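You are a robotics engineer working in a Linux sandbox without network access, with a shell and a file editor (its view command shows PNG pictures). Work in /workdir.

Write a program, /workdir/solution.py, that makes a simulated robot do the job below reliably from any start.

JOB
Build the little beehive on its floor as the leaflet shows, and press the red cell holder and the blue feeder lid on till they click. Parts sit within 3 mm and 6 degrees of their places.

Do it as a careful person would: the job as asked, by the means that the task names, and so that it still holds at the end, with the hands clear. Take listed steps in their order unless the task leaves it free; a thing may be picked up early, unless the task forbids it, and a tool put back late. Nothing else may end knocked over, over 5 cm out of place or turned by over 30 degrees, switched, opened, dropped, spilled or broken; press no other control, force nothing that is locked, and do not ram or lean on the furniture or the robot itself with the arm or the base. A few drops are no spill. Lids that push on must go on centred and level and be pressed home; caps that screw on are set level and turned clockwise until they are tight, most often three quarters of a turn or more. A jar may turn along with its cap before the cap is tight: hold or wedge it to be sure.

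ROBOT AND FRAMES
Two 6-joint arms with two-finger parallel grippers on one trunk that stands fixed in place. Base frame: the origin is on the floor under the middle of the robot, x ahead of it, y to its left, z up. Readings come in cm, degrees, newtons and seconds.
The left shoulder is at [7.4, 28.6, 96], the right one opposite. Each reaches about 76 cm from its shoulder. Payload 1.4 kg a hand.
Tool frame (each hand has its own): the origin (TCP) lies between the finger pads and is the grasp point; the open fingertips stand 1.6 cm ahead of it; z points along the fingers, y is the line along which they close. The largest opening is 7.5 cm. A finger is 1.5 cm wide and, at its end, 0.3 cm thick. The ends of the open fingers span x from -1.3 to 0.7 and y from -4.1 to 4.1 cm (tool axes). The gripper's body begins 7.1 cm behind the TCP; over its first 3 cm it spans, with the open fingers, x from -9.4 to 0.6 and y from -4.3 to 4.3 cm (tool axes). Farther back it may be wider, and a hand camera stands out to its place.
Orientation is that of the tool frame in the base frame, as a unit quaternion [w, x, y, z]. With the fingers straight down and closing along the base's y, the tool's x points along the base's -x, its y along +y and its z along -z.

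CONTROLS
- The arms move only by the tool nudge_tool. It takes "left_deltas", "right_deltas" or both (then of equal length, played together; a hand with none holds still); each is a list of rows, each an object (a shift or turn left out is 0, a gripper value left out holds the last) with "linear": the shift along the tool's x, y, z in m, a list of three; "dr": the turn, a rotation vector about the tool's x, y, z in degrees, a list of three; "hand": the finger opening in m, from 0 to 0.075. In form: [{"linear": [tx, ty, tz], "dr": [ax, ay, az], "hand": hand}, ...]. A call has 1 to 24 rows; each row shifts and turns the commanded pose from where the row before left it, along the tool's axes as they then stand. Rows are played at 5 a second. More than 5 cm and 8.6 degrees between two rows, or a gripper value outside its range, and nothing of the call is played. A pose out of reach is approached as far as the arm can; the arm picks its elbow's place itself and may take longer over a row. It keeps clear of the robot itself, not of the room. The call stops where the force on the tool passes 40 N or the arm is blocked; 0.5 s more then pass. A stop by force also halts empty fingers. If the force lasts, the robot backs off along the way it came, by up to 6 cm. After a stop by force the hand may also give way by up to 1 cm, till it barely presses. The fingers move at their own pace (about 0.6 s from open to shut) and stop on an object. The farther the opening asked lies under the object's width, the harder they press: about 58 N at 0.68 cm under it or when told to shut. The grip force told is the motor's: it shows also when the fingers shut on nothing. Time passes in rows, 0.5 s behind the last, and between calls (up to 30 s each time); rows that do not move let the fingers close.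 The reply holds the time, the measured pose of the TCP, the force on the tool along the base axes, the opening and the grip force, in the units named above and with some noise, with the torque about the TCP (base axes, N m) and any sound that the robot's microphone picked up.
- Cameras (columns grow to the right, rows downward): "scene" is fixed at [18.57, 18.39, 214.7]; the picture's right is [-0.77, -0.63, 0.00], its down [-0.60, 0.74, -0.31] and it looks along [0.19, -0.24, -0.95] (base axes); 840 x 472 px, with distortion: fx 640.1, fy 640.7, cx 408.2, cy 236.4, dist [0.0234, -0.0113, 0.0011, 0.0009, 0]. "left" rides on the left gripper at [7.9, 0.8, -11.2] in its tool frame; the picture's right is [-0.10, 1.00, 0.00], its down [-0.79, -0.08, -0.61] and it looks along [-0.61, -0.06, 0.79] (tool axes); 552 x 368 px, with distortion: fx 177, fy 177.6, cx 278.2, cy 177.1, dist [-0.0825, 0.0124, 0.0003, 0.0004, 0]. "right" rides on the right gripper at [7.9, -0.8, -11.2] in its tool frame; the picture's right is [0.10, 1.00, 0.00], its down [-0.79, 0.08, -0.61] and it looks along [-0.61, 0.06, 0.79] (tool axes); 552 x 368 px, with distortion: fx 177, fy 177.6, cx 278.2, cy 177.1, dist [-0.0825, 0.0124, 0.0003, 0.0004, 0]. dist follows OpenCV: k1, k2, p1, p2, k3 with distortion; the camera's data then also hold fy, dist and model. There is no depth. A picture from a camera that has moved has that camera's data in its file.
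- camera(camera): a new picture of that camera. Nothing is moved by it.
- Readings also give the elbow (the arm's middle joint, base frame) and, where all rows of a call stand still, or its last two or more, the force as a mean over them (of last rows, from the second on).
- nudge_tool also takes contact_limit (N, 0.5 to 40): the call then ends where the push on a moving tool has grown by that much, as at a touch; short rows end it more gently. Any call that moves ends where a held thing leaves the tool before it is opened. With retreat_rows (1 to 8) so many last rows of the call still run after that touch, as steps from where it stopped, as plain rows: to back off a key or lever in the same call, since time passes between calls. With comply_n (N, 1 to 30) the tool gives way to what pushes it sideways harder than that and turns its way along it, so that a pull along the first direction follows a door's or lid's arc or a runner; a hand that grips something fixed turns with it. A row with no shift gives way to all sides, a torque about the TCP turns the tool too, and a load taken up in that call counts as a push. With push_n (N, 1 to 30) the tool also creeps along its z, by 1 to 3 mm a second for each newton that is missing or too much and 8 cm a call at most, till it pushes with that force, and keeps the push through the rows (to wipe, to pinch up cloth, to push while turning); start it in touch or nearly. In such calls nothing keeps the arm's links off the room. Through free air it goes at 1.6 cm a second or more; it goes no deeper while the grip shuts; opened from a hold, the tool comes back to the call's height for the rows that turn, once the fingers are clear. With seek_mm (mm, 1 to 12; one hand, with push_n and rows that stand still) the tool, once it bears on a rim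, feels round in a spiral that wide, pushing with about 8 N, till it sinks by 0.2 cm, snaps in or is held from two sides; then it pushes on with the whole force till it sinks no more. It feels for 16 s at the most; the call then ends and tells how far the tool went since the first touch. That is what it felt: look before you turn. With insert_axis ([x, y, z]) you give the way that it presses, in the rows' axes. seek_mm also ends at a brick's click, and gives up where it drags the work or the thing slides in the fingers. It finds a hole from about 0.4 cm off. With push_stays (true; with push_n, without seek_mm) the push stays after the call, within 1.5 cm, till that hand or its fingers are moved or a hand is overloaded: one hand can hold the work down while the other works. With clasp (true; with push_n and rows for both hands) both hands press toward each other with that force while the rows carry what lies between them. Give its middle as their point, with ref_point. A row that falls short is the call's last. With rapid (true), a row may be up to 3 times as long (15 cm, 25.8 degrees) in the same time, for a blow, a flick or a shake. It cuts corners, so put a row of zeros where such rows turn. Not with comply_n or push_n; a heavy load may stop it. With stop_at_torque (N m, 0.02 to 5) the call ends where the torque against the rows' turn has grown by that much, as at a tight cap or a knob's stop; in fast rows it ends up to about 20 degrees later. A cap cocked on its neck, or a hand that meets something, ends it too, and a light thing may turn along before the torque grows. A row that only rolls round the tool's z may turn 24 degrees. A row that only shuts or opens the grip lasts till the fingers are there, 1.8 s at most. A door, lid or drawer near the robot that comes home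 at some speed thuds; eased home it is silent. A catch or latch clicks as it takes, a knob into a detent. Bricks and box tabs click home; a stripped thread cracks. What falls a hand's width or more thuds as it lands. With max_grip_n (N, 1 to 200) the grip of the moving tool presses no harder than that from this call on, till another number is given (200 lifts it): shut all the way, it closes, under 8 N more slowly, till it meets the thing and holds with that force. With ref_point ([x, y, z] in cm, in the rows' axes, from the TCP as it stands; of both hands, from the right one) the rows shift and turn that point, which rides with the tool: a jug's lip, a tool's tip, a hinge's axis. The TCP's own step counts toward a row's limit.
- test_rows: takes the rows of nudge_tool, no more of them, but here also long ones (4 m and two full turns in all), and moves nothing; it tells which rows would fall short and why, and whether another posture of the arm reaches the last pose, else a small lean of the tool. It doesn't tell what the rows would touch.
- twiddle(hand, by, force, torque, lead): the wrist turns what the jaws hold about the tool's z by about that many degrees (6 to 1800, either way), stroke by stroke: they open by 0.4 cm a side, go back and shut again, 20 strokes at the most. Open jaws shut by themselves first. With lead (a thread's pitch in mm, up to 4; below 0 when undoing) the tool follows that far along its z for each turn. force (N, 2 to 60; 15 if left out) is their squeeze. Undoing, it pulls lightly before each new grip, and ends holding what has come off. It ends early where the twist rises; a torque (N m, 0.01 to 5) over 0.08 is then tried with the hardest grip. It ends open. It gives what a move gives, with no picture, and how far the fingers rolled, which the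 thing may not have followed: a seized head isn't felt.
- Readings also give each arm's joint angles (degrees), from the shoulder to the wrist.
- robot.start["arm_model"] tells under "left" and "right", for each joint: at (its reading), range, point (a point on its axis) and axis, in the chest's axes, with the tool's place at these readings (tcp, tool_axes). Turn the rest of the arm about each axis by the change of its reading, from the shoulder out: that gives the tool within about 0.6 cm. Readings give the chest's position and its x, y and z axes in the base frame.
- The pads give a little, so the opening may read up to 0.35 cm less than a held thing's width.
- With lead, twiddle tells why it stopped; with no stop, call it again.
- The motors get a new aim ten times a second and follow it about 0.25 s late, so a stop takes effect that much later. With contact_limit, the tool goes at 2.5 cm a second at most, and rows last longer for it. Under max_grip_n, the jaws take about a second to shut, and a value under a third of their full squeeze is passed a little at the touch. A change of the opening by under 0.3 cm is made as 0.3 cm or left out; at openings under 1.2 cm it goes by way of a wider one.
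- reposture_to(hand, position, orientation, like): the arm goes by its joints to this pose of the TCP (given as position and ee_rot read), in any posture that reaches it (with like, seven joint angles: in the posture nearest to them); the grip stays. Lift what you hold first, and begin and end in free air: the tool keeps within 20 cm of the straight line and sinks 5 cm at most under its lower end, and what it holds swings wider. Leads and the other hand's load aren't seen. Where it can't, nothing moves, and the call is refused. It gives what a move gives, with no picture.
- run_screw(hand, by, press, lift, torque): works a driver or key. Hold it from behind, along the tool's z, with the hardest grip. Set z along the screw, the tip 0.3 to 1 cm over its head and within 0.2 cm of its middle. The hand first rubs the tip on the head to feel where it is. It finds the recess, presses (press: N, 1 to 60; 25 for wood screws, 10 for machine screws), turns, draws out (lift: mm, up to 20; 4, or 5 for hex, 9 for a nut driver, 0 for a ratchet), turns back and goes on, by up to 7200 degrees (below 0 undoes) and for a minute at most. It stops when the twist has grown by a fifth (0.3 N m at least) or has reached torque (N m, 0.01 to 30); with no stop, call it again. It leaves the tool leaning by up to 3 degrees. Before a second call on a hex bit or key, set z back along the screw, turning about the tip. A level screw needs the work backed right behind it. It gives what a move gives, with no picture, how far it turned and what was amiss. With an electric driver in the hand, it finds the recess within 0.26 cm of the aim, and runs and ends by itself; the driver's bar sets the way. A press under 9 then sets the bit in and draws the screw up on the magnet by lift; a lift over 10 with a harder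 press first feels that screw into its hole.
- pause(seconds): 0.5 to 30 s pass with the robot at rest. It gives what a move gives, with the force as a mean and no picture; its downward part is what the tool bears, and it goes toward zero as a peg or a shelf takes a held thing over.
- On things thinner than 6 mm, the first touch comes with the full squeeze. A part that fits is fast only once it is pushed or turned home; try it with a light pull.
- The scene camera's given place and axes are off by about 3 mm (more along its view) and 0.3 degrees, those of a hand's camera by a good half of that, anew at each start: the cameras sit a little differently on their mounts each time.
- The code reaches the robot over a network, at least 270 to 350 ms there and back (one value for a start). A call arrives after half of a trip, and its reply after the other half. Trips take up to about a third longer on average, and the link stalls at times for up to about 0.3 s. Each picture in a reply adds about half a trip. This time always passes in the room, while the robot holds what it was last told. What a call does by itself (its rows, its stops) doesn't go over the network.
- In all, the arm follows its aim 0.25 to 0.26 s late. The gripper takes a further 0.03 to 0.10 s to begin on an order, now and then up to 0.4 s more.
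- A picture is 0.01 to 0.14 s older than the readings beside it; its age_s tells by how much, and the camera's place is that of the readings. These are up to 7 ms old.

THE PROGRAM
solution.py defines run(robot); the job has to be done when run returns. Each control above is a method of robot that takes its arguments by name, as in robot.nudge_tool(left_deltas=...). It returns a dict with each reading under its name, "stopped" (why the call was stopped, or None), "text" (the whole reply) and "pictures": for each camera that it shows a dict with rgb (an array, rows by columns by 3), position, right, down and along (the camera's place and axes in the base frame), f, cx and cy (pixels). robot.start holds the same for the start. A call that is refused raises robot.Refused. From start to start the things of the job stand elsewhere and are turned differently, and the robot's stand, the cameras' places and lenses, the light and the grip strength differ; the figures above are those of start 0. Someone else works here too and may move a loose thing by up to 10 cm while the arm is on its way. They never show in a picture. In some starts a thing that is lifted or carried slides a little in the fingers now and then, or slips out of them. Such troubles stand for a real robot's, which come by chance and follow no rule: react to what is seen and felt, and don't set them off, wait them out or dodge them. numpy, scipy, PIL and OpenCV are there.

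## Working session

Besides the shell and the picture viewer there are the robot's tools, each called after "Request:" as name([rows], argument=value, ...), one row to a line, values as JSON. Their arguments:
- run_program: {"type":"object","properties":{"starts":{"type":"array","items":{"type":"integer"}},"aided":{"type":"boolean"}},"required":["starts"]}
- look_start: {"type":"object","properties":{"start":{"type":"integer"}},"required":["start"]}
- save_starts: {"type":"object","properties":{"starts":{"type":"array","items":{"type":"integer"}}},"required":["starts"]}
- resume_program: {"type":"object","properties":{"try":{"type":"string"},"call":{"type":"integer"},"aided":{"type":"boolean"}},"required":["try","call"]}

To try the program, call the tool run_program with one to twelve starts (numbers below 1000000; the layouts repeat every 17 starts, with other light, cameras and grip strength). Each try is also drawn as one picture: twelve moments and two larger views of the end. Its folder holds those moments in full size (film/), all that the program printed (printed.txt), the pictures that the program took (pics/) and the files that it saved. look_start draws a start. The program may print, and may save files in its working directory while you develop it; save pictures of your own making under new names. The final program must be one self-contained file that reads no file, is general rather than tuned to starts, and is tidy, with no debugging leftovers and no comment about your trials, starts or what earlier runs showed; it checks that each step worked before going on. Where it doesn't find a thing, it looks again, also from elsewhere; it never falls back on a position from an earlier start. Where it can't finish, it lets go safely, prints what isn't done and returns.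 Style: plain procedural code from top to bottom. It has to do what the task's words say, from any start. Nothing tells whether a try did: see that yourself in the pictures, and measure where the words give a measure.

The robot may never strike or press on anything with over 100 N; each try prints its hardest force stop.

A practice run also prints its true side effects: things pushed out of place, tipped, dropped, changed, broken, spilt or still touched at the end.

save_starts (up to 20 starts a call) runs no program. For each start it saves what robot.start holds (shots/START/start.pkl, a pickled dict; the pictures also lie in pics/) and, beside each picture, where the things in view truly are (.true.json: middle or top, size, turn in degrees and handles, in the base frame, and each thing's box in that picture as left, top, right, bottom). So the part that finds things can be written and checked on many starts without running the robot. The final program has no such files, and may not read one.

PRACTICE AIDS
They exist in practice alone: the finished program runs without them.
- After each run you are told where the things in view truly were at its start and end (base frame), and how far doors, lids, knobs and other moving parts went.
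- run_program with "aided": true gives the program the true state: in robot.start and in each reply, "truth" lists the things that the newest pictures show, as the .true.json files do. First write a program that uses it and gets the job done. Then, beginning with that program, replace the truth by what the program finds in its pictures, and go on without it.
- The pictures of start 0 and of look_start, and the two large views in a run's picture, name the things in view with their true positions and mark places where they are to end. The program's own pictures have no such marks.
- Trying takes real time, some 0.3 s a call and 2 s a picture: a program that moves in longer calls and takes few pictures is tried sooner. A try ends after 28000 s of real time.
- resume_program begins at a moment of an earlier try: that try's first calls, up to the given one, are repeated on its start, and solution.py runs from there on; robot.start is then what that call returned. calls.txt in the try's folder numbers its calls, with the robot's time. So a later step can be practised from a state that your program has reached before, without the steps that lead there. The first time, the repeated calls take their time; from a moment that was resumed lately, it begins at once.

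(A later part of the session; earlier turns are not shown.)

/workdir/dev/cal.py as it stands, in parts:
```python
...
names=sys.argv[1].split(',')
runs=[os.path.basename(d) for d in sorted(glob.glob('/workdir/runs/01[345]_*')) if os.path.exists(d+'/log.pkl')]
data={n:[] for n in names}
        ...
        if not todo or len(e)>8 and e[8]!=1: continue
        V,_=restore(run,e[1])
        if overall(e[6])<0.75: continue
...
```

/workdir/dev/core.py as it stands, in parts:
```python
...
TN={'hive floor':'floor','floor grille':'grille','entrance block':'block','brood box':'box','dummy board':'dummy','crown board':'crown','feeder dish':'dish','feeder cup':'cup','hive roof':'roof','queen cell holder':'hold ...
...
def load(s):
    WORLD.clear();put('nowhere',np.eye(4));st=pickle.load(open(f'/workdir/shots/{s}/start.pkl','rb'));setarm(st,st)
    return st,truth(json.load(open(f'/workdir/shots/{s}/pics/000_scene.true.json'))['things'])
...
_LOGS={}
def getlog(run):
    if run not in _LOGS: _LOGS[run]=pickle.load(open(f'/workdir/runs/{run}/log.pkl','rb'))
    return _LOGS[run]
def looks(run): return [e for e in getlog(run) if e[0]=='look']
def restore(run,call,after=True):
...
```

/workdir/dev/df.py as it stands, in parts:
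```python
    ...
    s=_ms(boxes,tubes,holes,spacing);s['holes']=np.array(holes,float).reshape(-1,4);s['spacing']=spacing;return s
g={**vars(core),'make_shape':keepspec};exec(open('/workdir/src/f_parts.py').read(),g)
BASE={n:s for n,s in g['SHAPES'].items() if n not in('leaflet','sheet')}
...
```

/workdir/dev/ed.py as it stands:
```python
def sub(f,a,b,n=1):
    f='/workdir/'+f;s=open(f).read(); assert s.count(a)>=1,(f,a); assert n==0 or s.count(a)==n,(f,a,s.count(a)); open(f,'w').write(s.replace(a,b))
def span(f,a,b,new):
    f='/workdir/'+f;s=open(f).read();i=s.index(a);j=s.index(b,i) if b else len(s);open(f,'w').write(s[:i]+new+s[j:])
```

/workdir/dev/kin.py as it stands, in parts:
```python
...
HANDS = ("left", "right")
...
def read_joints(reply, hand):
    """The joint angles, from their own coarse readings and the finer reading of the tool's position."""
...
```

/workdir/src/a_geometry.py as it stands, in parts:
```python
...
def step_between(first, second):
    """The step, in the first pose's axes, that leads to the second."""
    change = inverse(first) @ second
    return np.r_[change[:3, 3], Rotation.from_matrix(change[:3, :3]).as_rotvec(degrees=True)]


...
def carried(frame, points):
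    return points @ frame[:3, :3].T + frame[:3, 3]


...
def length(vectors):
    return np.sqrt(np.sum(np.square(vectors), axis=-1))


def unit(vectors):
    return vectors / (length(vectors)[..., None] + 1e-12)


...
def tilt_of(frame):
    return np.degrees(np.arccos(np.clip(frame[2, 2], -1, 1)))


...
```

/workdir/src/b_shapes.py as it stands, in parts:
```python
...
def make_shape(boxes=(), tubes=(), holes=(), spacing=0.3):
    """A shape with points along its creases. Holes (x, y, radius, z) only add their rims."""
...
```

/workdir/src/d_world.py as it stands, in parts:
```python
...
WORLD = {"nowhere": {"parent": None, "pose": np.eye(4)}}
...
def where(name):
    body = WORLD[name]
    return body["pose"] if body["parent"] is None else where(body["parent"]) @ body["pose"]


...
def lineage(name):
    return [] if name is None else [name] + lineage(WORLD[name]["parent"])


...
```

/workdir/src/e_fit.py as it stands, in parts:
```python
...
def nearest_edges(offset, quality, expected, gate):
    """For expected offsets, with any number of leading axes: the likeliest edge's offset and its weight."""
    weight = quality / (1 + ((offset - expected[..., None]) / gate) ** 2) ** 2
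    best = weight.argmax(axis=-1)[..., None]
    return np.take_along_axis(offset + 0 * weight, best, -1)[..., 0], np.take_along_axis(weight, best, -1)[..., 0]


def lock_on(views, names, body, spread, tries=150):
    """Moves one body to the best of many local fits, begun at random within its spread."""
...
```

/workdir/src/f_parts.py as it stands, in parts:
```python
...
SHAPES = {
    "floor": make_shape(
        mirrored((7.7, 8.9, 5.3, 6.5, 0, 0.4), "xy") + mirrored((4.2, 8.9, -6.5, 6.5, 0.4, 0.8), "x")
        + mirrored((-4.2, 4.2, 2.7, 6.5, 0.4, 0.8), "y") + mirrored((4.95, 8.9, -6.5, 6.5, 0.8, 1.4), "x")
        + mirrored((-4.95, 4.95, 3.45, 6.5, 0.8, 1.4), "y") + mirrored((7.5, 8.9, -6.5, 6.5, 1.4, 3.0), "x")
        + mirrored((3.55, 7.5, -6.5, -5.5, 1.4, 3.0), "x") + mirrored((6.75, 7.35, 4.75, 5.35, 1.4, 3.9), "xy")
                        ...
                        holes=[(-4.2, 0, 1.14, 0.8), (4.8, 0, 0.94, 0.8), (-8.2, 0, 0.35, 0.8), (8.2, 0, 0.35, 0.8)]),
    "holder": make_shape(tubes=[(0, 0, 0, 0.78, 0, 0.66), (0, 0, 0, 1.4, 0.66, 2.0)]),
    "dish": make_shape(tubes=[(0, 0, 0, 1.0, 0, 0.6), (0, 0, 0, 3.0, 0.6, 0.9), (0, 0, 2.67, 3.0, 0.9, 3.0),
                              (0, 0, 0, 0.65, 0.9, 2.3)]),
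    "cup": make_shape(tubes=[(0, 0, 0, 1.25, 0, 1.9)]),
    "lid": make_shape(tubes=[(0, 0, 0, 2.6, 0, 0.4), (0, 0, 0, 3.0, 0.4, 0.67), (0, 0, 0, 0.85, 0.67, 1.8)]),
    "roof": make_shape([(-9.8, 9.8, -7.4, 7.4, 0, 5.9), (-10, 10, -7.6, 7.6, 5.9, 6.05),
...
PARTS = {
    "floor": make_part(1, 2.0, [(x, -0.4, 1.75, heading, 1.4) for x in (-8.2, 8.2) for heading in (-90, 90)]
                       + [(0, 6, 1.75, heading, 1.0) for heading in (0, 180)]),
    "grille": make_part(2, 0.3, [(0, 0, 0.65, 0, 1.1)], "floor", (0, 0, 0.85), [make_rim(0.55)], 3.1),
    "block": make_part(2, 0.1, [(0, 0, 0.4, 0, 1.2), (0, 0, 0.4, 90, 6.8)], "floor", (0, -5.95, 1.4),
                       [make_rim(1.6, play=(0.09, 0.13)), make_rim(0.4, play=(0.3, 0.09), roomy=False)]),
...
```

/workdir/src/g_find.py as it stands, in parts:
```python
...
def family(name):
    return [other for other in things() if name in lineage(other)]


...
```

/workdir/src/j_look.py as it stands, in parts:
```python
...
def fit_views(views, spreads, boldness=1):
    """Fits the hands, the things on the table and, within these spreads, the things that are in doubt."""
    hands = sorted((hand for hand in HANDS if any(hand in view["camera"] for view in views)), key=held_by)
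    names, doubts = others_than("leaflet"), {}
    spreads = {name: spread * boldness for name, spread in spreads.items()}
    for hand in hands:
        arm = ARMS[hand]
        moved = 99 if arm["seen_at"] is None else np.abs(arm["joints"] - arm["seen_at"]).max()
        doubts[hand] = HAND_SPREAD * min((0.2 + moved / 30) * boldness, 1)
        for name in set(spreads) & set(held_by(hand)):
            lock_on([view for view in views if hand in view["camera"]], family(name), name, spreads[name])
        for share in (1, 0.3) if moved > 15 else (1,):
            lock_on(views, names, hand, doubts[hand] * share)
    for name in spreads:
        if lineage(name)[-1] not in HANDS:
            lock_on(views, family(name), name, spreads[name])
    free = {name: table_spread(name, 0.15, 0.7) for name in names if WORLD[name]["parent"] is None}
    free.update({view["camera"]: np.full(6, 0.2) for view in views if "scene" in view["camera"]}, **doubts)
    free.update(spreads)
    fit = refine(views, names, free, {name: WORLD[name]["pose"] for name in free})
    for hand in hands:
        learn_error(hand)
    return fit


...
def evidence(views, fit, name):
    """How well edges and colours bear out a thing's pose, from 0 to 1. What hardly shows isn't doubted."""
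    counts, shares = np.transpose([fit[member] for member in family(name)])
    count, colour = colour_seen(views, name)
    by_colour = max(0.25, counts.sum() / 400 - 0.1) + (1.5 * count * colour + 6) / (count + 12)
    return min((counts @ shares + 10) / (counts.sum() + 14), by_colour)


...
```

```bash
cd /workdir/dev; export OMP_NUM_THREADS=1 OPENBLAS_NUM_THREADS=1; ls ../runs | tr '\n' ' '; sed -i "s/01\[345\]_/01[45]_/" cal.py; sed -i 's/^        V,_=restore(run,e\[1\])/        try: V,_=restore(run,e[1])\n        except Exception: continue/' cal.py; time python cal.py holder,cup,lid,dish,block,grille
```

```text
002_start0 003_start3 004_start3 005_start8 006_start3 007_start20 007_start3 008_start1 008_start10 008_start11 008_start12 008_start13 008_start14 008_start15 008_start2 008_start4 008_start5 008_start8 008_start9 009_start0 009_start13 009_start3 009_start5 010_start0 010_start13 010_start3 010_start5 011_start0 011_start3 011_start5 012_start0 012_start13 012_start14 012_start6 013_start9 014_start1 014_start11 014_start15 014_start16 014_start2 014_start3 014_start8 014_start9 015_start1 015_start12 015_start15 015_start16 015_start2 015_start3 015_start4 015_start7 {'holder': 92, 'cup': 80, 'lid': 49, 'dish': 131, 'block': 134, 'grille': 97}
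real	0m12.492s
user	0m11.856s
sys	0m0.539s
```

```bash
cd /workdir/dev; export OMP_NUM_THREADS=1 OPENBLAS_NUM_THREADS=1; cat > cal2.py <<'E'
from core import *
data=pickle.load(open('/tmp/cal.pkl','rb'))
for n in sys.argv[1].split(','):
    S=SHAPES[n]; cols={}; rows=[]
    for k,(p,a,push,off,q,eye,run,c) in enumerate(data[n]):
        for i in range(len(p)):
            r={('x',k):push[i,0],('y',k):push[i,1]}
            if len(S['tubes']):
                rad=np.hypot(*p[i,:2]); out=np.r_[p[i,:2]/rad,0]
                if abs(a[i,2])>0.9: r[f'side r{rad:.2f}']=push[i]@out
                else:
                    key=f'rim r{rad:.2f} z{p[i,2]:.2f}'
                    r[key+' dr']=push[i]@out; r[key+' dz']=push[i,2]
            else:
                ax=np.argmax(abs(a[i])); r[('t',k)]=np.cross(p[i],push[i])[2]/3
                key='edge '+'xyz'[ax]+' '+' '.join(f'{"xyz"[j]}{abs(p[i,j]):.2f}' for j in range(3) if j!=ax)
                for j in range(3):
                    if j!=ax: r[key+' d'+'xyz'[j]]=push[i,j]*(np.sign(p[i,j]) if j<2 else 1)
            for kk in r: cols.setdefault(kk,len(cols))
            rows.append((r,off[i,:3],q[i,:3]))
    import scipy.sparse as sp
    A=sp.lil_matrix((len(rows),len(cols)))
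    for i,(r,_,_) in enumerate(rows):
        for kk,v in r.items(): A[i,cols[kk]]=v
    A=A.tocsr(); off=np.array([r[1] for r in rows]); q=np.array([r[2] for r in rows]); x=np.zeros(len(cols))
    for gate in (2,2,1.5,1.2,1,1,.8,.8,.8):
        t,w=nearest_edges(off,q,A@x,gate)
        N=(A.T@sp.diags(w)@A).toarray()+np.eye(len(cols))/0.2**2; x=np.linalg.solve(N,A.T@(w*t))
    sd=np.sqrt(np.diag(np.linalg.inv(N)))
    print(n,'rms',np.sqrt(np.sum(w*(t-A@x)**2)/w.sum()))
    for kk in sorted(k for k in cols if isinstance(k,str)):
        m=np.asarray((A[:,cols[kk]]!=0).todense()).ravel()
        if m.sum()>100: print(f'   {kk:32s} {x[cols[kk]]:+.3f} ±{sd[cols[kk]]:.3f} n{m.sum()} w{w[m].mean():.2f}')
E
python cal2.py holder,cup,lid,dish,block,grille
```

```text
holder rms 0.21509744620195523
   rim r0.78 z0.00 dr               +0.001 ±0.025 n342 w0.58
   rim r0.78 z0.00 dz               +0.045 ±0.030 n342 w0.58
   rim r1.40 z0.66 dr               -0.034 ±0.004 n2272 w0.64
   rim r1.40 z0.66 dz               +0.019 ±0.017 n2272 w0.64
   rim r1.40 z2.00 dr               -0.050 ±0.003 n4592 w0.61
   rim r1.40 z2.00 dz               -0.064 ±0.014 n4592 w0.61
   side r1.40                       -0.019 ±0.003 n1135 w0.69
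cup rms 0.2251058968932815
   rim r1.25 z0.00 dr               -0.014 ±0.005 n1601 w0.69
   rim r1.25 z0.00 dz               +0.022 ±0.024 n1601 w0.69
   rim r1.25 z1.90 dr               -0.045 ±0.003 n3457 w0.55
   rim r1.25 z1.90 dz               -0.030 ±0.020 n3457 w0.55
   side r1.25                       -0.020 ±0.004 n1306 w0.56
lid rms 0.2729516370424508
   rim r0.85 z0.67 dr               +0.038 ±0.006 n765 w0.69
   rim r0.85 z0.67 dz               +0.037 ±0.024 n765 w0.69
   rim r0.85 z1.80 dr               -0.052 ±0.005 n1287 w0.39
   rim r0.85 z1.80 dz               +0.011 ±0.021 n1287 w0.39
   rim r2.60 z0.00 dr               +0.189 ±0.090 n368 w0.28
   rim r2.60 z0.00 dz               +0.181 ±0.090 n368 w0.28
   rim r3.00 z0.40 dr               -0.055 ±0.008 n2181 w0.29
   rim r3.00 z0.40 dz               -0.096 ±0.025 n2181 w0.29
   rim r3.00 z0.67 dr               -0.027 ±0.006 n4708 w0.52
   rim r3.00 z0.67 dz               +0.000 ±0.023 n4708 w0.52
   side r0.85                       +0.045 ±0.004 n516 w0.61
dish rms 0.1842546076690706
   rim r0.65 z0.90 dr               +0.182 ±0.006 n1062 w0.51
   rim r0.65 z0.90 dz               -0.002 ±0.017 n1062 w0.51
   rim r0.65 z2.30 dr               +0.000 ±0.002 n2543 w0.71
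   rim r0.65 z2.30 dz               +0.006 ±0.009 n2543 w0.71
   rim r2.67 z0.90 dr               +0.019 ±0.004 n4958 w0.52
   rim r2.67 z0.90 dz               -0.002 ±0.010 n4958 w0.52
   rim r2.67 z3.00 dr               +0.006 ±0.002 n10522 w0.73
   rim r2.67 z3.00 dz               +0.002 ±0.008 n10522 w0.73
   rim r3.00 z0.60 dr               -0.002 ±0.003 n5589 w0.66
   rim r3.00 z0.60 dz               +0.003 ±0.011 n5589 w0.66
   rim r3.00 z3.00 dr               +0.007 ±0.002 n12397 w0.71
   rim r3.00 z3.00 dz               +0.016 ±0.008 n12397 w0.71
   side r0.65                       -0.043 ±0.004 n1390 w0.26
   side r3.00                       +0.003 ±0.003 n3071 w0.51
block rms 0.17559560324623888
   edge x y0.60 z0.00 dy            -0.015 ±0.005 n1379 w0.66
   edge x y0.60 z0.00 dz            +0.037 ±0.019 n1379 w0.66
   edge x y0.60 z0.70 dy            -0.019 ±0.006 n669 w0.64
   edge x y0.60 z0.70 dz            +0.035 ±0.019 n669 w0.64
   edge x y0.60 z1.55 dy            -0.008 ±0.002 n4981 w0.74
   edge x y0.60 z1.55 dz            -0.017 ±0.015 n4981 w0.74
   edge y x1.07 z0.00 dx            -0.053 ±0.017 n156 w0.51
   edge y x1.07 z0.00 dz            +0.042 ±0.034 n156 w0.51
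   edge y x3.40 z0.00 dx            -0.003 ±0.012 n335 w0.66
   edge y x3.40 z0.00 dz            +0.043 ±0.025 n335 w0.66
   edge y x3.40 z1.55 dx            +0.011 ±0.006 n910 w0.68
   edge y x3.40 z1.55 dz            -0.004 ±0.016 n910 w0.68
   edge z x1.07 y0.60 dx            -0.050 ±0.006 n364 w0.52
   edge z x1.07 y0.60 dy            -0.014 ±0.008 n364 w0.52
   edge z x3.40 y0.60 dx            -0.006 ±0.007 n991 w0.58
   edge z x3.40 y0.60 dy            -0.018 ±0.004 n991 w0.58
grille rms 0.2597001676789615
   edge x y0.55 z0.40 dy            -0.042 ±0.006 n728 w0.49
   edge x y0.55 z0.40 dz            +0.140 ±0.025 n728 w0.49
   edge x y0.55 z1.60 dy            -0.045 ±0.003 n1651 w0.48
   edge x y0.55 z1.60 dz            +0.055 ±0.020 n1651 w0.48
   edge x y3.30 z0.00 dy            -0.027 ±0.008 n684 w0.51
   edge x y3.30 z0.00 dz            +0.041 ±0.030 n684 w0.51
   edge x y3.30 z0.40 dy            -0.036 ±0.005 n3982 w0.65
   edge x y3.30 z0.40 dz            +0.116 ±0.020 n3982 w0.65
   edge y x2.00 z0.40 dx            -0.064 ±0.021 n187 w0.49
   edge y x2.00 z0.40 dz            -0.163 ±0.035 n187 w0.49
   edge y x2.00 z1.60 dx            +0.006 ±0.008 n413 w0.40
   edge y x2.00 z1.60 dz            -0.085 ±0.019 n413 w0.40
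   edge y x4.80 z0.00 dx            -0.007 ±0.009 n1441 w0.50
   edge y x4.80 z0.00 dz            -0.051 ±0.023 n1441 w0.50
   edge y x4.80 z0.40 dx            -0.010 ±0.007 n3022 w0.59
   edge y x4.80 z0.40 dz            +0.025 ±0.019 n3022 w0.59
   edge z x2.00 y0.55 dx            -0.007 ±0.012 n713 w0.37
   edge z x2.00 y0.55 dy            -0.030 ±0.006 n713 w0.37
   edge z x4.80 y3.30 dx            -0.009 ±0.024 n112 w0.31
   edge z x4.80 y3.30 dy            +0.012 ±0.016 n112 w0.31
```

```bash
cd /workdir/dev; export OMP_NUM_THREADS=1 OPENBLAS_NUM_THREADS=1; cat > rp.py <<'E'
from core import *
# replay the looks of one held part, carrying its in-hand pose along; compare with the truth relative to its carrier
def tr(T,n):
    t=[x for x in T if TN.get(x['name'])==n]
    return t and t[0]
name=sys.argv[1]; car=PARTS[name]['carrier']
for run in sys.argv[2:]:
    carry=None; print('##',run)
    for e in looks(run):
        if e[8]!=1 or name not in e[5]: continue
        if e[3][0][name]['parent'] not in HANDS: carry=None; continue
        try: V,_=restore(run,e[1],after=False)
        except Exception: continue
        if carry is not None: WORLD[name]=dict(carry)
        w0=WORLD[name]['pose']
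        fit=fit_views(V,e[5],1); carry=dict(WORLD[name])
        d=step_between(w0,WORLD[name]['pose'])
        out=f'{e[1]} n{fit[name][0]} s{fit[name][1]:.2f} e{evidence(V,fit,name):.2f} d{length(d[:3]):.2f},{length(d[3:]):.1f}'
        a,b=tr(e[7],name),tr(e[7],car)
        if a and b and len(V)>1:
            mid=carried(where(name),np.array([0,0,SHAPES[name]['high'][2]/2])); cm=carried(where(car),np.array([0,0,SHAPES[car]['high'][2]/2]))
            out+=f' err {(mid-cm)-(np.array(a["centre"])-b["centre"])} tilt {tilt_of(where(name)):.1f} vs {a["tilt"]}'
            W=e[4][0]; WORLD.update(copy.deepcopy(W))
            mid=carried(where(name),np.array([0,0,SHAPES[name]['high'][2]/2])); cm=carried(where(car),np.array([0,0,SHAPES[car]['high'][2]/2]))
            out+=f' | old {(mid-cm)-(np.array(a["centre"])-b["centre"])} tilt {tilt_of(where(name)):.1f}'
        print(out)
E
python - <<'E'
from ed import *
sub('src/f_parts.py','"holder": make_shape(tubes=[(0, 0, 0, 0.78, 0, 0.66), (0, 0, 0, 1.4, 0.66, 2.0)])','"holder": make_shape(tubes=[(0, 0, 0, 0.78, 0, 0.68), (0, 0, 0, 1.36, 0.68, 1.95)])')
sub('src/f_parts.py','"cup": make_shape(tubes=[(0, 0, 0, 1.25, 0, 1.9)])','"cup": make_shape(tubes=[(0, 0, 0, 1.22, 0, 1.87)])')
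sub('src/f_parts.py','(0, 0, 0, 3.0, 0.4, 0.67), (0, 0, 0, 0.85, 0.67, 1.8)','(0, 0, 0, 2.97, 0.38, 0.67), (0, 0, 0, 0.85, 0.67, 1.8)')
sub('src/j_look.py','''    for name in spreads:
        if lineage(name)[-1] not in HANDS:
            lock_on(views, family(name), name, spreads[name])
''','''    for name in spreads:
        lock_on(views, family(name), name, spreads[name])
''')
E
python rp.py holder 015_start3 015_start1 015_start4 015_start7 | cut -c1-150
```

```text
## 015_start3
25 n67 s0.99 e0.94 d0.22,0.6
32 n116 s0.91 e0.88 d0.12,0.7 err [-0.01  0.06 -0.08] tilt 0.5 vs 0 | old [-0.14 -0.32 -0.5 ] tilt 0.8
37 n106 s0.90 e0.88 d0.03,0.1 err [ 0.01  0.03 -0.02] tilt 1.1 vs 1 | old [-0.12 -0.3  -0.39] tilt 0.3
41 n111 s0.81 e0.80 d0.02,0.1 err [ 0.06  0.01 -0.05] tilt 0.7 vs 0 | old [-0.07 -0.35 -0.45] tilt 0.4
44 n93 s0.94 e0.91 d0.05,0.0 err [-0.01  0.08 -0.09] tilt 2.0 vs 2 | old [-0.15 -0.24 -0.45] tilt 1.4
107 n59 s0.98 e0.93 d0.19,2.7
114 n98 s0.92 e0.89 d0.26,2.0 err [-0.07  0.09 -0.06] tilt 2.3 vs 2 | old [-0.01 -0.53 -0.78] tilt 1.4
118 n100 s0.95 e0.92 d0.00,0.1 err [-0.04  0.02 -0.06] tilt 1.2 vs 2 | old [-0.01 -0.56 -0.7 ] tilt 0.2
122 n99 s0.94 e0.91 d0.01,0.3 err [ 0.04  0.09 -0.08] tilt 1.2 vs 2 | old [ 0.13 -0.57 -0.81] tilt 0.7
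125 n101 s0.95 e0.92 d0.01,0.0 err [-0.03  0.09 -0.11] tilt 0.9 vs 2 | old [ 0.09 -0.63 -0.9 ] tilt 0.8
129 n96 s0.93 e0.90 d0.01,0.2 err [-0.    0.05 -0.05] tilt 1.4 vs 2 | old [ 0.16 -0.65 -0.83] tilt 0.8
132 n91 s0.91 e0.89 d0.04,0.0 err [-0.01  0.13 -0.05] tilt 2.2 vs 1 | old [ 0.13 -0.56 -0.85] tilt 1.1
## 015_start1
26 n65 s0.95 e0.91 d0.11,0.8
32 n84 s0.92 e0.89 d0.15,1.5 err [-0.06  0.05 -0.03] tilt 0.7 vs 1 | old [ 0.28  0.01 -0.37] tilt 0.6
36 n79 s0.96 e0.92 d0.02,0.1 err [-0.01  0.04 -0.11] tilt 1.2 vs 1 | old [ 0.29  0.02 -0.42] tilt 0.8
39 n83 s0.95 e0.92 d0.00,0.0 err [ 0.03  0.02 -0.06] tilt 0.8 vs 0 | old [ 0.34 -0.01 -0.37] tilt 0.2
42 n71 s0.96 e0.92 d0.01,0.2 err [ 0.03  0.03 -0.09] tilt 1.6 vs 1 | old [ 0.32  0.01 -0.39] tilt 1.3
105 n61 s0.97 e0.92 d0.27,2.5
112 n74 s0.99 e0.94 d0.15,1.9 err [ 0.03 -0.03 -0.11] tilt 2.4 vs 3 | old [ 0.34 -0.24 -0.53] tilt 1.1
116 n69 s1.00 e0.95 d0.01,0.3 err [-0.03  0.04 -0.01] tilt 2.1 vs 2 | old [ 0.25 -0.15 -0.4 ] tilt 0.7
119 n71 s0.99 e0.94 d0.02,0.2 err [-0.04 -0.02 -0.07] tilt 2.4 vs 2 | old [ 0.25 -0.2  -0.47] tilt 1.1
122 n70 s1.00 e0.95 d0.01,0.2 err [-0.01 -0.02 -0.05] tilt 2.4 vs 2 | old [ 0.3  -0.21 -0.47] tilt 1.2
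125 n68 s1.00 e0.95 d0.02,0.1 err [-0.04 -0.01 -0.06] tilt 3.5 vs 2 | old [ 0.21 -0.17 -0.44] tilt 2.5
207 n61 s0.82 e0.80 d0.23,3.5
213 n99 s0.90 e0.88 d0.29,2.1 err [ 0.03  0.02 -0.06] tilt 2.2 vs 4 | old [-0.01 -0.46 -0.59] tilt 1.2
217 n96 s0.94 e0.91 d0.01,0.2 err [ 0.03  0.02 -0.06] tilt 1.9 vs 4 | old [-0.02 -0.4  -0.51] tilt 0.8
220 n94 s0.88 e0.86 d0.01,0.1 err [-0.02  0.09 -0.08] tilt 1.5 vs 3 | old [-0.06 -0.37 -0.56] tilt 0.3
223 n83 s0.93 e0.90 d0.07,0.4 err [-0.02  0.06 -0.07] tilt 2.4 vs 4 | old [-0.06 -0.31 -0.47] tilt 1.5
285 n59 s0.97 e0.92 d0.24,0.6
291 n77 s0.95 e0.91 d0.04,0.7 err [-0.07  0.05 -0.04] tilt 1.8 vs 4 | old [ 0.07  0.12 -0.24] tilt 1.0
295 n80 s0.90 e0.87 d0.02,0.2 err [-0.05  0.09 -0.1 ] tilt 1.0 vs 3 | old [ 0.09  0.17 -0.32] tilt 1.0
299 n78 s0.91 e0.88 d0.03,0.1 err [-0.06  0.09 -0.08] tilt 1.3 vs 3 | old [ 0.1   0.17 -0.32] tilt 1.2
302 n79 s0.95 e0.91 d0.01,0.2 err [-0.08  0.09 -0.07] tilt 1.9 vs 3 | old [ 0.06  0.18 -0.3 ] tilt 1.9
## 015_start4
37 n57 s0.95 e0.90 d0.29,1.7
44 n85 s0.85 e0.83 d0.28,1.5 err [0.04 0.06 0.05] tilt 1.5 vs 2 | old [ 0.38  0.39 -0.52] tilt 0.4
49 n80 s0.88 e0.85 d0.04,0.2 err [ 0.02  0.09 -0.1 ] tilt 7.3 vs 11 | old [-0.09  0.01 -0.03] tilt 0.3
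52 n82 s0.87 e0.84 d0.02,0.1 err [ 0.1   0.09 -0.08] tilt 7.6 vs 11 | old [ 0.01  0.04 -0.03] tilt 0.5
55 n76 s0.91 e0.88 d0.02,0.2 err [ 0.02  0.09 -0.09] tilt 6.7 vs 10 | old [-0.04  0.07 -0.08] tilt 0.9
109 n58 s1.00 e0.94 d0.12,2.0
116 n89 s0.83 e0.82 d0.07,1.2 err [-4.26 -3.83  4.57] tilt 1.2 vs 3 | old [-3.9  -3.74  4.19] tilt 0.5
126 n59 s0.95 e0.90 d0.09,3.0 err [-16.64  23.24  28.45] tilt 20.6 vs 23 | old [-16.21  23.34  28.19] tilt 21.4
134 n91 s0.84 e0.82 d0.09,2.3 err [-0.52  4.03  4.22] tilt 0.7 vs 2 | old [-0.45  3.7   3.65] tilt 2.0
## 015_start7
23 n57 s0.93 e0.89 d0.03,0.4
30 n78 s0.88 e0.86 d0.04,0.3 err [ 0.03 -0.05 -0.18] tilt 0.7 vs 0 | old [ 0.21 -0.19 -0.46] tilt 0.2
34 n78 s0.94 e0.90 d0.04,0.6 err [-0.01 -0.06 -0.14] tilt 1.0 vs 1 | old [ 0.19 -0.21 -0.48] tilt 1.2
37 n79 s0.90 e0.87 d0.02,0.2 err [ 0.01  0.01 -0.13] tilt 0.3 vs 0 | old [ 0.2  -0.14 -0.45] tilt 0.8
40 n79 s0.89 e0.86 d0.02,0.3 err [-0.06  0.01 -0.13] tilt 1.4 vs 1 | old [ 0.12 -0.13 -0.43] tilt 1.6
```

```bash
cd /workdir/dev; export OMP_NUM_THREADS=1 OPENBLAS_NUM_THREADS=1; cat > bias.py <<'E'
from core import *
import os,core
# stored fits of held parts near their seats against the truth, in the seat's axes and along the own camera's line
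def tr(T,n,near):
    t=[x for x in T if TN.get(x['name'])==n or x['name']=='comb frame' and n.startswith('frame')]
    return t and min(t,key=lambda x:length(np.array(x['centre'])-near))
def mid(n): return carried(where(n),(SHAPES[n]['low']+SHAPES[n]['high'])/2)
res={}
for run in [os.path.basename(d) for d in sorted(glob.glob('/workdir/runs/'+sys.argv[1]+'*'))]:
    if not os.path.exists(f'/workdir/runs/{run}/log.pkl'): continue
    per={}
    for e in looks(run):
        if len(e[2])!=2: continue
        WORLD.clear();WORLD.update(e[4][0])
        for n in e[5]:
            if n in PARTS and WORLD[n]['parent'] in HANDS and n!='floor':
                c=PARTS[n]['carrier']; a,b=tr(e[7],n,mid(n)),tr(e[7],c,mid(c))
                if not(a and b): continue
                err=(mid(n)-mid(c))-(np.array(a['centre'])-b['centre'])
                if length(err)>1.5: continue
                ray=unit((mid(n)-where(WORLD[n]['parent']+' camera')[:3,3])*(1,1,0))
                per.setdefault(n,[]).append(np.r_[err@where(c)[:3,:3],err@ray,tilt_of(where(n))-a['tilt'],e[6][n][1]])
    for n,v in per.items(): res.setdefault(n if not n.startswith('frame') else 'frame',[]).append(np.mean(v,axis=0))
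    core._LOGS.clear()
for n,v in res.items(): print(f'{n:7s}',len(v),'mean',np.mean(v,axis=0),'sd',np.std(v,axis=0))
E
python bias.py 014; python bias.py 015
```

```text
grille  7 mean [ 0.02 -0.01  0.06  0.   -0.11  0.89] sd [0.04 0.02 0.02 0.04 0.17 0.05]
block   7 mean [ 0.04 -0.03 -0.    0.05 -1.49  0.87] sd [0.05 0.03 0.13 0.04 1.81 0.08]
box     4 mean [ 0.03  0.   -0.01 -0.02 -0.    0.84] sd [0.04 0.01 0.03 0.01 0.22 0.05]
frame   14 mean [-0.06  0.01  0.01 -0.02  0.13  0.89] sd [0.02 0.05 0.02 0.05 0.3  0.02]
dummy   4 mean [-0.05 -0.1  -0.08  0.1  -5.66  0.78] sd [0.02 0.17 0.12 0.17 9.85 0.14]
crown   3 mean [-0.    0.07  0.09 -0.06  0.13  0.93] sd [0.03 0.02 0.02 0.02 0.07 0.04]
holder  3 mean [-0.18 -0.18 -0.31  0.27 -1.85  0.69] sd [0.03 0.13 0.18 0.09 1.22 0.05]
dish    3 mean [-0.02  0.01  0.01 -0.   -0.05  0.87] sd [0.01 0.01 0.01 0.02 0.12 0.01]
cup     3 mean [ 0.04  0.03 -0.05  0.02 -1.5   0.88] sd [0.04 0.   0.02 0.04 1.19 0.01]
lid     3 mean [ 0.    0.03 -0.01 -0.03  0.18  0.85] sd [0.02 0.02 0.   0.01 0.18 0.04]
roof    2 mean [ 0.03  0.03  0.06  0.03 -0.2   0.84] sd [0.06 0.04 0.01 0.01 0.   0.02]
holder  8 mean [ 0.08  0.07 -0.29  0.24 -1.16  0.74] sd [0.21 0.11 0.19 0.13 1.31 0.07]
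lid     6 mean [-0.02  0.04  0.01 -0.04 -0.1   0.86] sd [0.04 0.06 0.07 0.07 0.3  0.04]
```

```bash
cd /workdir; grep -v creep runs/015_start15/trace.txt | tail -50 | cut -c1-230
```

```text
[50 94s] STOPPED nudge_tool stopped in row 7 (right hand): the arm was blocked; the commanded pose is now the measured one
[50 94s] TEXT heard: snap
[50 94s] TEXT stopped in row 7 (right hand): the arm was blocked; the commanded pose is now the measured one
[51 95s] RESYNC right
[51 95s] TROUBLE the right arm was hindered
[52 96s] bear 0 [0.7, 1.1, -0.3] [46.16 11.49 77.14]
[54 96s] PEEK end ([46.5, 12.0, 75.1], [74.1, 76.2], 1) ['snap']
[55 99s] grip right 4.77 4.8 0.1
[59 104s] look 0.6s all 0.87 l:0.08,0.1 r:0.32,0.2 | crown n745 s0.96 c0.48 e0.95 d0.04,0.3 | holder n113 s0.90 c0.76 e0.88 d0.30,1.5 MISS [ 0.02  0.01 -0.11  0.33  0.27 -0.  ]
[59 104s] === build_in holder None
[59 104s] plan lid ('left', '6.1 pitch 38 open 4.1 0')
[59 104s] plan lid ('left', '6.1 pitch 38 open 4.1 0')
[61 111s] travel left [ 13.  24. 119.  17.  33.  60.] err [ 0.31 -0.44  0.61  1.05 -0.15 -0.3 ]
[62 111s] look 0.3s all 0.82 l:0.17,0.6 | lid n262 s0.78 c0.96 e0.78 d0.08,0.0
[66 119s] look 0.3s all 0.84 l:0.12,0.3 | lid n259 s0.82 c0.90 e0.82 d0.07,0.0
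[68 124s] grip left 0 1.68 59.7
[70 127s] look 0.2s all 0.80 l:0.10,0.3 | lid n207 s0.88 c0.57 e0.87 d0.01,0.6
[70 127s] === pick lid None
[73 136s] travel right [-15. -32. 110.  78.   0.   0.] err [ 0.2  -0.29 -0.6   0.08 -0.1  -0.5 ]
[76 147s] travel left [-52.  61.  52.  29.   8.  10.] err [ 0.32  1.37 -2.38  1.99  0.96  0.43]
[78 152s] travel right [-16.  42.  67.  76. -38. -15.] err [-0.06 -0.09 -0.36  0.07  0.83  0.01]
[80 152s] look 1.3s all 0.82 l:0.95,1.2 r:0.36,0.7 | lid n347 s0.82 c0.82 e0.81 d0.12,0.8 MISS [ 0.57  0.21  2.55  0.92  1.16 -0.  ] | dish n460 s0.89 c0.56 e0.88 d0.24,0.0
[85 161s] look 0.8s all 0.84 l:0.10,0.5 r:0.10,0.1 | lid n313 s0.89 c0.76 e0.88 d0.09,0.2 MISS [ 0.23 -0.25  0.75  0.59  0.3   0.  ] | dish n288 s0.90 c0.43 e0.89 d0.13,0.0
[89 174s] poised lid miss 5.401 h 1.08
[91 174s] look 0.8s all 0.84 l:0.07,0.0 r:0.03,0.1 | lid n318 s0.88 c0.77 e0.87 d0.01,0.1 MISS [ 0.26 -0.77  1.47  0.51 -0.26 -0.  ] | dish n379 s0.93 c0.44 e0.93 d0.02,0.0
[92 178s] TEXT heard: snap
[93 181s] poised lid miss 0.684 h 0.01
[95 181s] look 0.8s all 0.82 l:0.06,0.1 r:0.02,0.1 | lid n297 s0.87 c0.77 e0.86 d0.02,0.3 MISS [-0.06  0.42  0.39  1.56 -0.05 -0.  ] | dish n173 s0.57 c0.39 e0.58 d0.44,0.0
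[95 181s] look BOLD2.5 0.9s all 0.82 l:0.05,0.1 r:0.01,0.1 | lid n307 s0.86 c0.77 e0.86 d0.02,0.4 MISS [-0.08  0.44  0.39  1.62 -0.02 -0.  ] | dish n172 s0.62 c0.38 e0.62 d0.45,0.0
[99 195s] poised lid miss 5.008 h 1.32
[101 195s] look 0.8s all 0.80 l:0.09,0.1 r:0.03,0.1 | lid n299 s0.88 c0.77 e0.87 d0.05,0.1 MISS [ 0.11 -0.89  1.77 -0.07 -0.22  0.  ] | dish n389 s0.39 c0.26 e0.40 d0.19,0.0
[101 195s] look BOLD2.5 0.9s all 0.80 l:0.09,0.1 r:0.03,0.1 | lid n303 s0.89 c0.77 e0.88 d0.07,0.3 MISS [-0.17 -0.78  1.78  0.09 -0.31  0.  ] | dish n369 s0.36 c0.23 e0.37 d0.45,0.0
[101 195s] look BOLD5 0.9s all 0.80 l:0.09,0.1 r:0.03,0.1 | lid n304 s0.88 c0.77 e0.87 d0.06,0.2 MISS [-0.17 -0.79  1.77  0.01 -0.31 -0.  ] | dish n373 s0.37 c0.24 e0.39 d0.45,0.0
[101 195s] TROUBLE the dish isn't where it was expected
[102 200s] bear 0 [-1.9, 1.5, 0.4] [ 42.47 -20.07  81.5 ]
[106 209s] bear 0 [-2.9, 2.1, -1.2] [ 46.01 -31.81  93.22]
[107 209s] TEST left hand would fall short: row 1 (row 1: the arm is stretched; short by 1.2 cm and 2.0 degrees; another posture of the arm reaches the last pose)
[107 209s] TROUBLE the left arm can't get there
[108 211s] bear 0 [-0.5, 0.6, 0.1] [ 42.89 -20.31  88.41]
[109 212s] bear 0 [-3.0, 0.9, -1.0] [ 46.04 -31.82  93.24]
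[110 212s] TEST left hand would fall short: row 1, 4, 6, 7, 8, 9, 10, 11, 12, 13, 14, 15, 16, 17, 18, 19, 20, 21, 22 (row 1: the arm is stretched; short by 0.6 cm and 1.0 degrees; another posture of the arm reaches the last pose)
[110 212s] TROUBLE the left arm can't get there
[111 214s] bear 0 [-1.0, 2.4, 0.5] [ 42.77 -20.2   88.26]
[112 216s] bear 0 [-2.2, 2.0, -1.6] [ 46.06 -31.83  93.25]
[113 216s] TEST left hand would fall short: row 1 (row 1: the arm is stretched; short by 0.8 cm and 1.0 degrees; another posture of the arm reaches the last pose)
[113 216s] TROUBLE the left arm can't get there
[114 218s] bear 0 [0.3, 1.1, -0.2] [ 42.77 -20.21  88.27]
[115 219s] bear 0 [-2.8, 1.5, -1.0] [ 46.   -31.84  93.3 ]
[116 219s] TEST left hand would fall short: row 1 (row 1: the arm is stretched; short by 0.5 cm and 1.0 degrees; another posture of the arm reaches the last pose)
[116 219s] TROUBLE the left arm can't get there
```

```bash
cd /workdir/dev; export OMP_NUM_THREADS=1 OPENBLAS_NUM_THREADS=1; cat > t.py <<'E'
from core import *
for e in getlog('015_start15'):
    if e[0]=='call' and 96<=e[1]<=116: print(e[1],e[2],np.array(e[3]['left_joint angles']),read_joints(e[3],'left'),e[4]['left'])
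E
python t.py; cd ..; grep -h -E "TEST|out of reach|stretched" runs/01*/trace.txt | cut -c1-260 | sed 's/^\[[^]]*\]//' | sort | uniq -c | sort -rn | head -40
```

```text
96 nudge_tool [ 52.8  65.7   0.   47.9  29.8  79.9 -14.9] [-52.79  65.73  47.93  29.82  10.1   14.9 ] [-53.1   63.91  49.68  29.22  10.37  15.91]
97 nudge_tool [ 52.8  65.7   0.   46.5  30.8  79.9 -14.9] [-52.82  65.72  46.5   30.79  10.1   14.9 ] [-53.16  64.2   49.12  28.31  10.35  15.12]
98 nudge_tool [ 52.8  67.    0.   45.1  31.7  79.8 -15.1] [-52.79  66.98  45.06  31.66  10.2   15.1 ] [-53.14  64.37  48.74  28.6   10.35  14.91]
99 nudge_tool [ 52.7  67.    0.   43.6  32.5  79.8 -15.1] [-52.73  66.99  43.61  32.52  10.21  15.1 ] [-53.16  64.95  47.31  29.64  10.36  15.17]
102 nudge_tool [ 52.8  67.1   0.   42.4  32.9  79.9 -15.1] [-52.82  67.08  42.38  32.88  10.11  15.1 ] [-53.13  65.48  45.86  30.7   10.45  15.2 ]
103 nudge_tool [ 52.7  67.    0.   40.4  34.3  79.8 -15.1] [-52.72  66.93  40.39  34.33  10.21  15.1 ] [-53.07  65.68  44.42  31.08  10.46  15.2 ]
104 nudge_tool [ 52.7  67.2   0.   32.3  41.4  79.8 -15.1] [-52.73  67.19  32.32  41.43  10.21  15.1 ] [-53.17  64.7   43.19  32.12  10.36  15.2 ]
105 nudge_tool [ 52.7  71.7   0.   17.8  52.1  79.8 -15.1] [-52.7   71.64  17.8   52.15  10.2   15.1 ] [-53.06  65.62  35.37  39.76  10.46  15.19]
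106 nudge_tool [ 52.7  71.8   0.   17.5  52.3  79.8 -15.1] [-52.69  71.78  17.5   52.32  10.2   15.1 ] [-53.07  69.8   20.    50.87  10.46  15.2 ]
108 nudge_tool [ 52.6  72.5   0.   16.1  53.   79.8 -15.1] [-52.63  72.49  16.1   53.02  10.21  15.1 ] [-53.07  69.8   20.    50.87  10.46  15.2 ]
109 nudge_tool [ 52.6  72.5   0.   16.1  53.   79.8 -15.1] [-52.62  72.49  16.1   53.01  10.21  15.1 ] [-53.03  70.34  20.    50.87  10.45  15.2 ]
111 nudge_tool [ 52.6  71.9   0.   17.5  52.6  79.8 -15.1] [-52.65  71.88  17.52  52.65  10.22  15.09] [-53.03  70.34  20.    50.87  10.45  15.2 ]
112 nudge_tool [ 52.6  71.9   0.   17.5  52.6  79.8 -15.1] [-52.65  71.89  17.53  52.66  10.21  15.09] [-52.96  71.05  20.    51.56  10.46  15.2 ]
114 nudge_tool [ 52.6  72.3   0.   16.6  53.1  79.8 -15.1] [-52.66  72.31  16.62  53.13  10.22  15.09] [-52.96  71.05  20.    51.56  10.46  15.2 ]
115 nudge_tool [ 52.6  72.3   0.   16.6  53.1  79.8 -15.1] [-52.66  72.31  16.62  53.13  10.22  15.09] [-52.99  70.45  20.    51.21  10.47  15.19]
      1  TEXT right hand out of reach, approached as far as the arm can: row 6 (row 6: joint 4 at its end (1 is at the shoulder); short by 0.7 cm and 1.0 degrees)
      1  TEXT right hand out of reach, approached as far as the arm can: row 4 (row 4: the arm would meet the other arm; short by 0.6 cm and 1.0 degrees)
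      1  TEXT right hand out of reach, approached as far as the arm can: row 10 (row 10: joint 4 at its end (1 is at the shoulder); short by 2.6 cm and 5.0 degrees)
      1  TEST right hand would fall short: row 12, 13, 14 (row 12: the arm would meet the robot's body; short by 0.6 cm and 1.0 degrees; no clear posture reaches the last pose from here; it does with the tool turned by [9.0, 10.0, 7.0] degrees about the base
      1  TEST left hand would fall short: row 1, 4, 6, 7, 8, 9, 10, 11, 12, 13, 14, 15, 16, 17, 18, 19, 20, 21, 22 (row 1: the arm is stretched; short by 0.6 cm and 1.0 degrees; another posture of the arm reaches the last pose)
      1  TEST left hand would fall short: row 1 (row 1: the arm is stretched; short by 1.2 cm and 2.0 degrees; another posture of the arm reaches the last pose)
      1  TEST left hand would fall short: row 1 (row 1: the arm is stretched; short by 0.8 cm and 1.0 degrees; another posture of the arm reaches the last pose)
      1  TEST left hand would fall short: row 1 (row 1: the arm is stretched; short by 0.5 cm and 1.0 degrees; another posture of the arm reaches the last pose)
```

```bash
cd /workdir; grep -h -o -E "heard: .*" runs/*/trace.txt | sort | uniq -c; grep -h -E "STOPPED" runs/01[2345]*/trace.txt | sed 's/^\[[^]]*\]//; s/row [0-9]*//' | sort | uniq -c; for s in 2 7 12 16 15; do echo "## $s"; grep -E "PEEK|snap" runs/015_start$s/trace.txt | cut -c1-100 | head -12; done
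```

```text
     19 heard: snap
      2  STOPPED nudge_tool stopped in  (left hand): the arm was blocked; the commanded pose is now the measured one
      2  STOPPED nudge_tool stopped in  (left hand): the held thing left the tool; the commanded pose is now the measured one
      6  STOPPED nudge_tool stopped in  (right hand): the arm was blocked; the commanded pose is now the measured one
      3  STOPPED nudge_tool stopped in  (right hand): the held thing left the tool; the commanded pose is now the measured one
## 2
[48 94s] PEEK 0 ([36.9, 14.7, 75.6], [74.5, 76.6], 1) []
[51 97s] PEEK 9 ([36.9, 14.7, 75.6], [74.5, 76.6], 1) []
[54 99s] PEEK 15 ([36.9, 14.7, 75.5], [74.5, 76.6], 1) []
[57 102s] PEEK 20 ([36.9, 14.7, 75.4], [74.4, 76.5], 1) []
[58 104s] TEXT heard: snap
[60 104s] PEEK 25 ([36.9, 14.7, 75.1], [74.1, 76.1], 0) ['snap']
[63 108s] PEEK end ([36.9, 14.7, 75.1], [74.1, 76.1], 0) ['snap']
[104 190s] PEEK 0 ([30.6, -13.1, 77.6], [76.7, 78.6], 0) []
[107 193s] PEEK 9 ([30.6, -13.1, 77.6], [76.7, 78.6], 0) []
[110 196s] PEEK 15 ([30.6, -13.1, 77.6], [76.7, 78.5], 0) []
[113 199s] PEEK 20 ([30.6, -13.1, 77.6], [76.7, 78.5], 0) []
[114 202s] TEXT heard: snap
## 7
[43 80s] PEEK 0 ([34.1, 6.7, 75.6], [74.4, 76.8], 6) []
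[46 83s] PEEK 9 ([34.1, 6.8, 75.6], [74.4, 76.8], 6) []
[49 86s] PEEK 15 ([34.1, 6.7, 75.5], [74.3, 76.7], 6) []
[52 88s] PEEK 20 ([34.1, 6.7, 75.2], [74.0, 76.4], 6) []
[55 91s] PEEK 25 ([34.1, 6.7, 75.2], [74.1, 76.4], 6) []
[58 93s] PEEK 29 ([34.1, 6.7, 75.2], [74.1, 76.4], 6) []
[59 96s] TEXT heard: snap
[61 96s] PEEK 32 ([34.1, 6.7, 75.2], [74.1, 76.4], 5) ['snap']
[64 100s] PEEK end ([34.1, 6.7, 75.2], [74.1, 76.4], 5) ['snap']
[103 173s] PEEK 0 ([28.1, -23.9, 77.6], [76.7, 78.5], 0) []
[106 176s] PEEK 9 ([28.1, -23.9, 77.6], [76.7, 78.5], 0) []
[109 180s] PEEK 15 ([28.1, -23.9, 77.6], [76.7, 78.5], 0) []
## 12
[55 112s] PEEK 0 ([40.7, 11.3, 75.6], [74.5, 76.8], 4) []
[58 116s] PEEK 9 ([40.7, 11.3, 75.6], [74.5, 76.8], 4) []
[61 118s] PEEK 15 ([40.7, 11.3, 75.5], [74.4, 76.7], 5) []
[64 121s] PEEK 20 ([40.7, 11.3, 75.5], [74.3, 76.6], 5) []
[65 124s] TEXT heard: snap
[67 124s] PEEK 25 ([40.6, 11.2, 75.2], [74.1, 76.3], 3) ['snap']
[70 129s] PEEK end ([40.6, 11.2, 75.2], [74.1, 76.2], 3) ['snap']
[107 203s] PEEK 0 ([37.1, -10.4, 77.6], [76.7, 78.6], 0) []
[110 207s] PEEK 9 ([37.1, -10.4, 77.6], [76.7, 78.5], 0) []
[113 210s] PEEK 15 ([37.1, -10.4, 77.6], [76.7, 78.5], 0) []
[116 213s] PEEK 20 ([37.0, -10.4, 77.6], [76.7, 78.5], 0) []
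[117 216s] TEXT heard: snap
## 16
[51 102s] PEEK 0 ([41.0, 22.5, 75.6], [74.4, 76.8], 6) []
[54 105s] PEEK 9 ([41.0, 22.5, 75.6], [74.4, 76.8], 6) []
[57 108s] PEEK 15 ([41.0, 22.5, 75.6], [74.4, 76.8], 6) []
[60 110s] PEEK 20 ([41.0, 22.5, 75.5], [74.3, 76.7], 6) []
[61 113s] TEXT heard: snap
[63 113s] PEEK 25 ([41.0, 22.6, 75.2], [74.1, 76.4], 5) ['snap']
[66 117s] PEEK end ([41.0, 22.6, 75.2], [74.1, 76.4], 4) ['snap']
[105 195s] PEEK 0 ([38.0, -14.0, 77.6], [76.7, 78.6], 0) []
[108 198s] PEEK 9 ([38.0, -14.0, 77.6], [76.7, 78.5], 0) []
[111 202s] PEEK 15 ([38.0, -14.0, 77.6], [76.7, 78.5], 0) []
[112 205s] TEXT heard: snap
[114 205s] PEEK 20 ([37.9, -13.9, 77.5], [76.6, 78.4], 0) ['snap']
## 15
[43 82s] PEEK 0 ([46.5, 12.0, 75.7], [74.7, 76.7], 1) []
[46 86s] PEEK 9 ([46.5, 12.0, 75.6], [74.6, 76.7], 1) []
[49 90s] PEEK 15 ([46.5, 12.0, 75.5], [74.5, 76.5], 1) []
[50 94s] TEXT heard: snap
[54 96s] PEEK end ([46.5, 12.0, 75.1], [74.1, 76.2], 1) ['snap']
[92 178s] TEXT heard: snap
```

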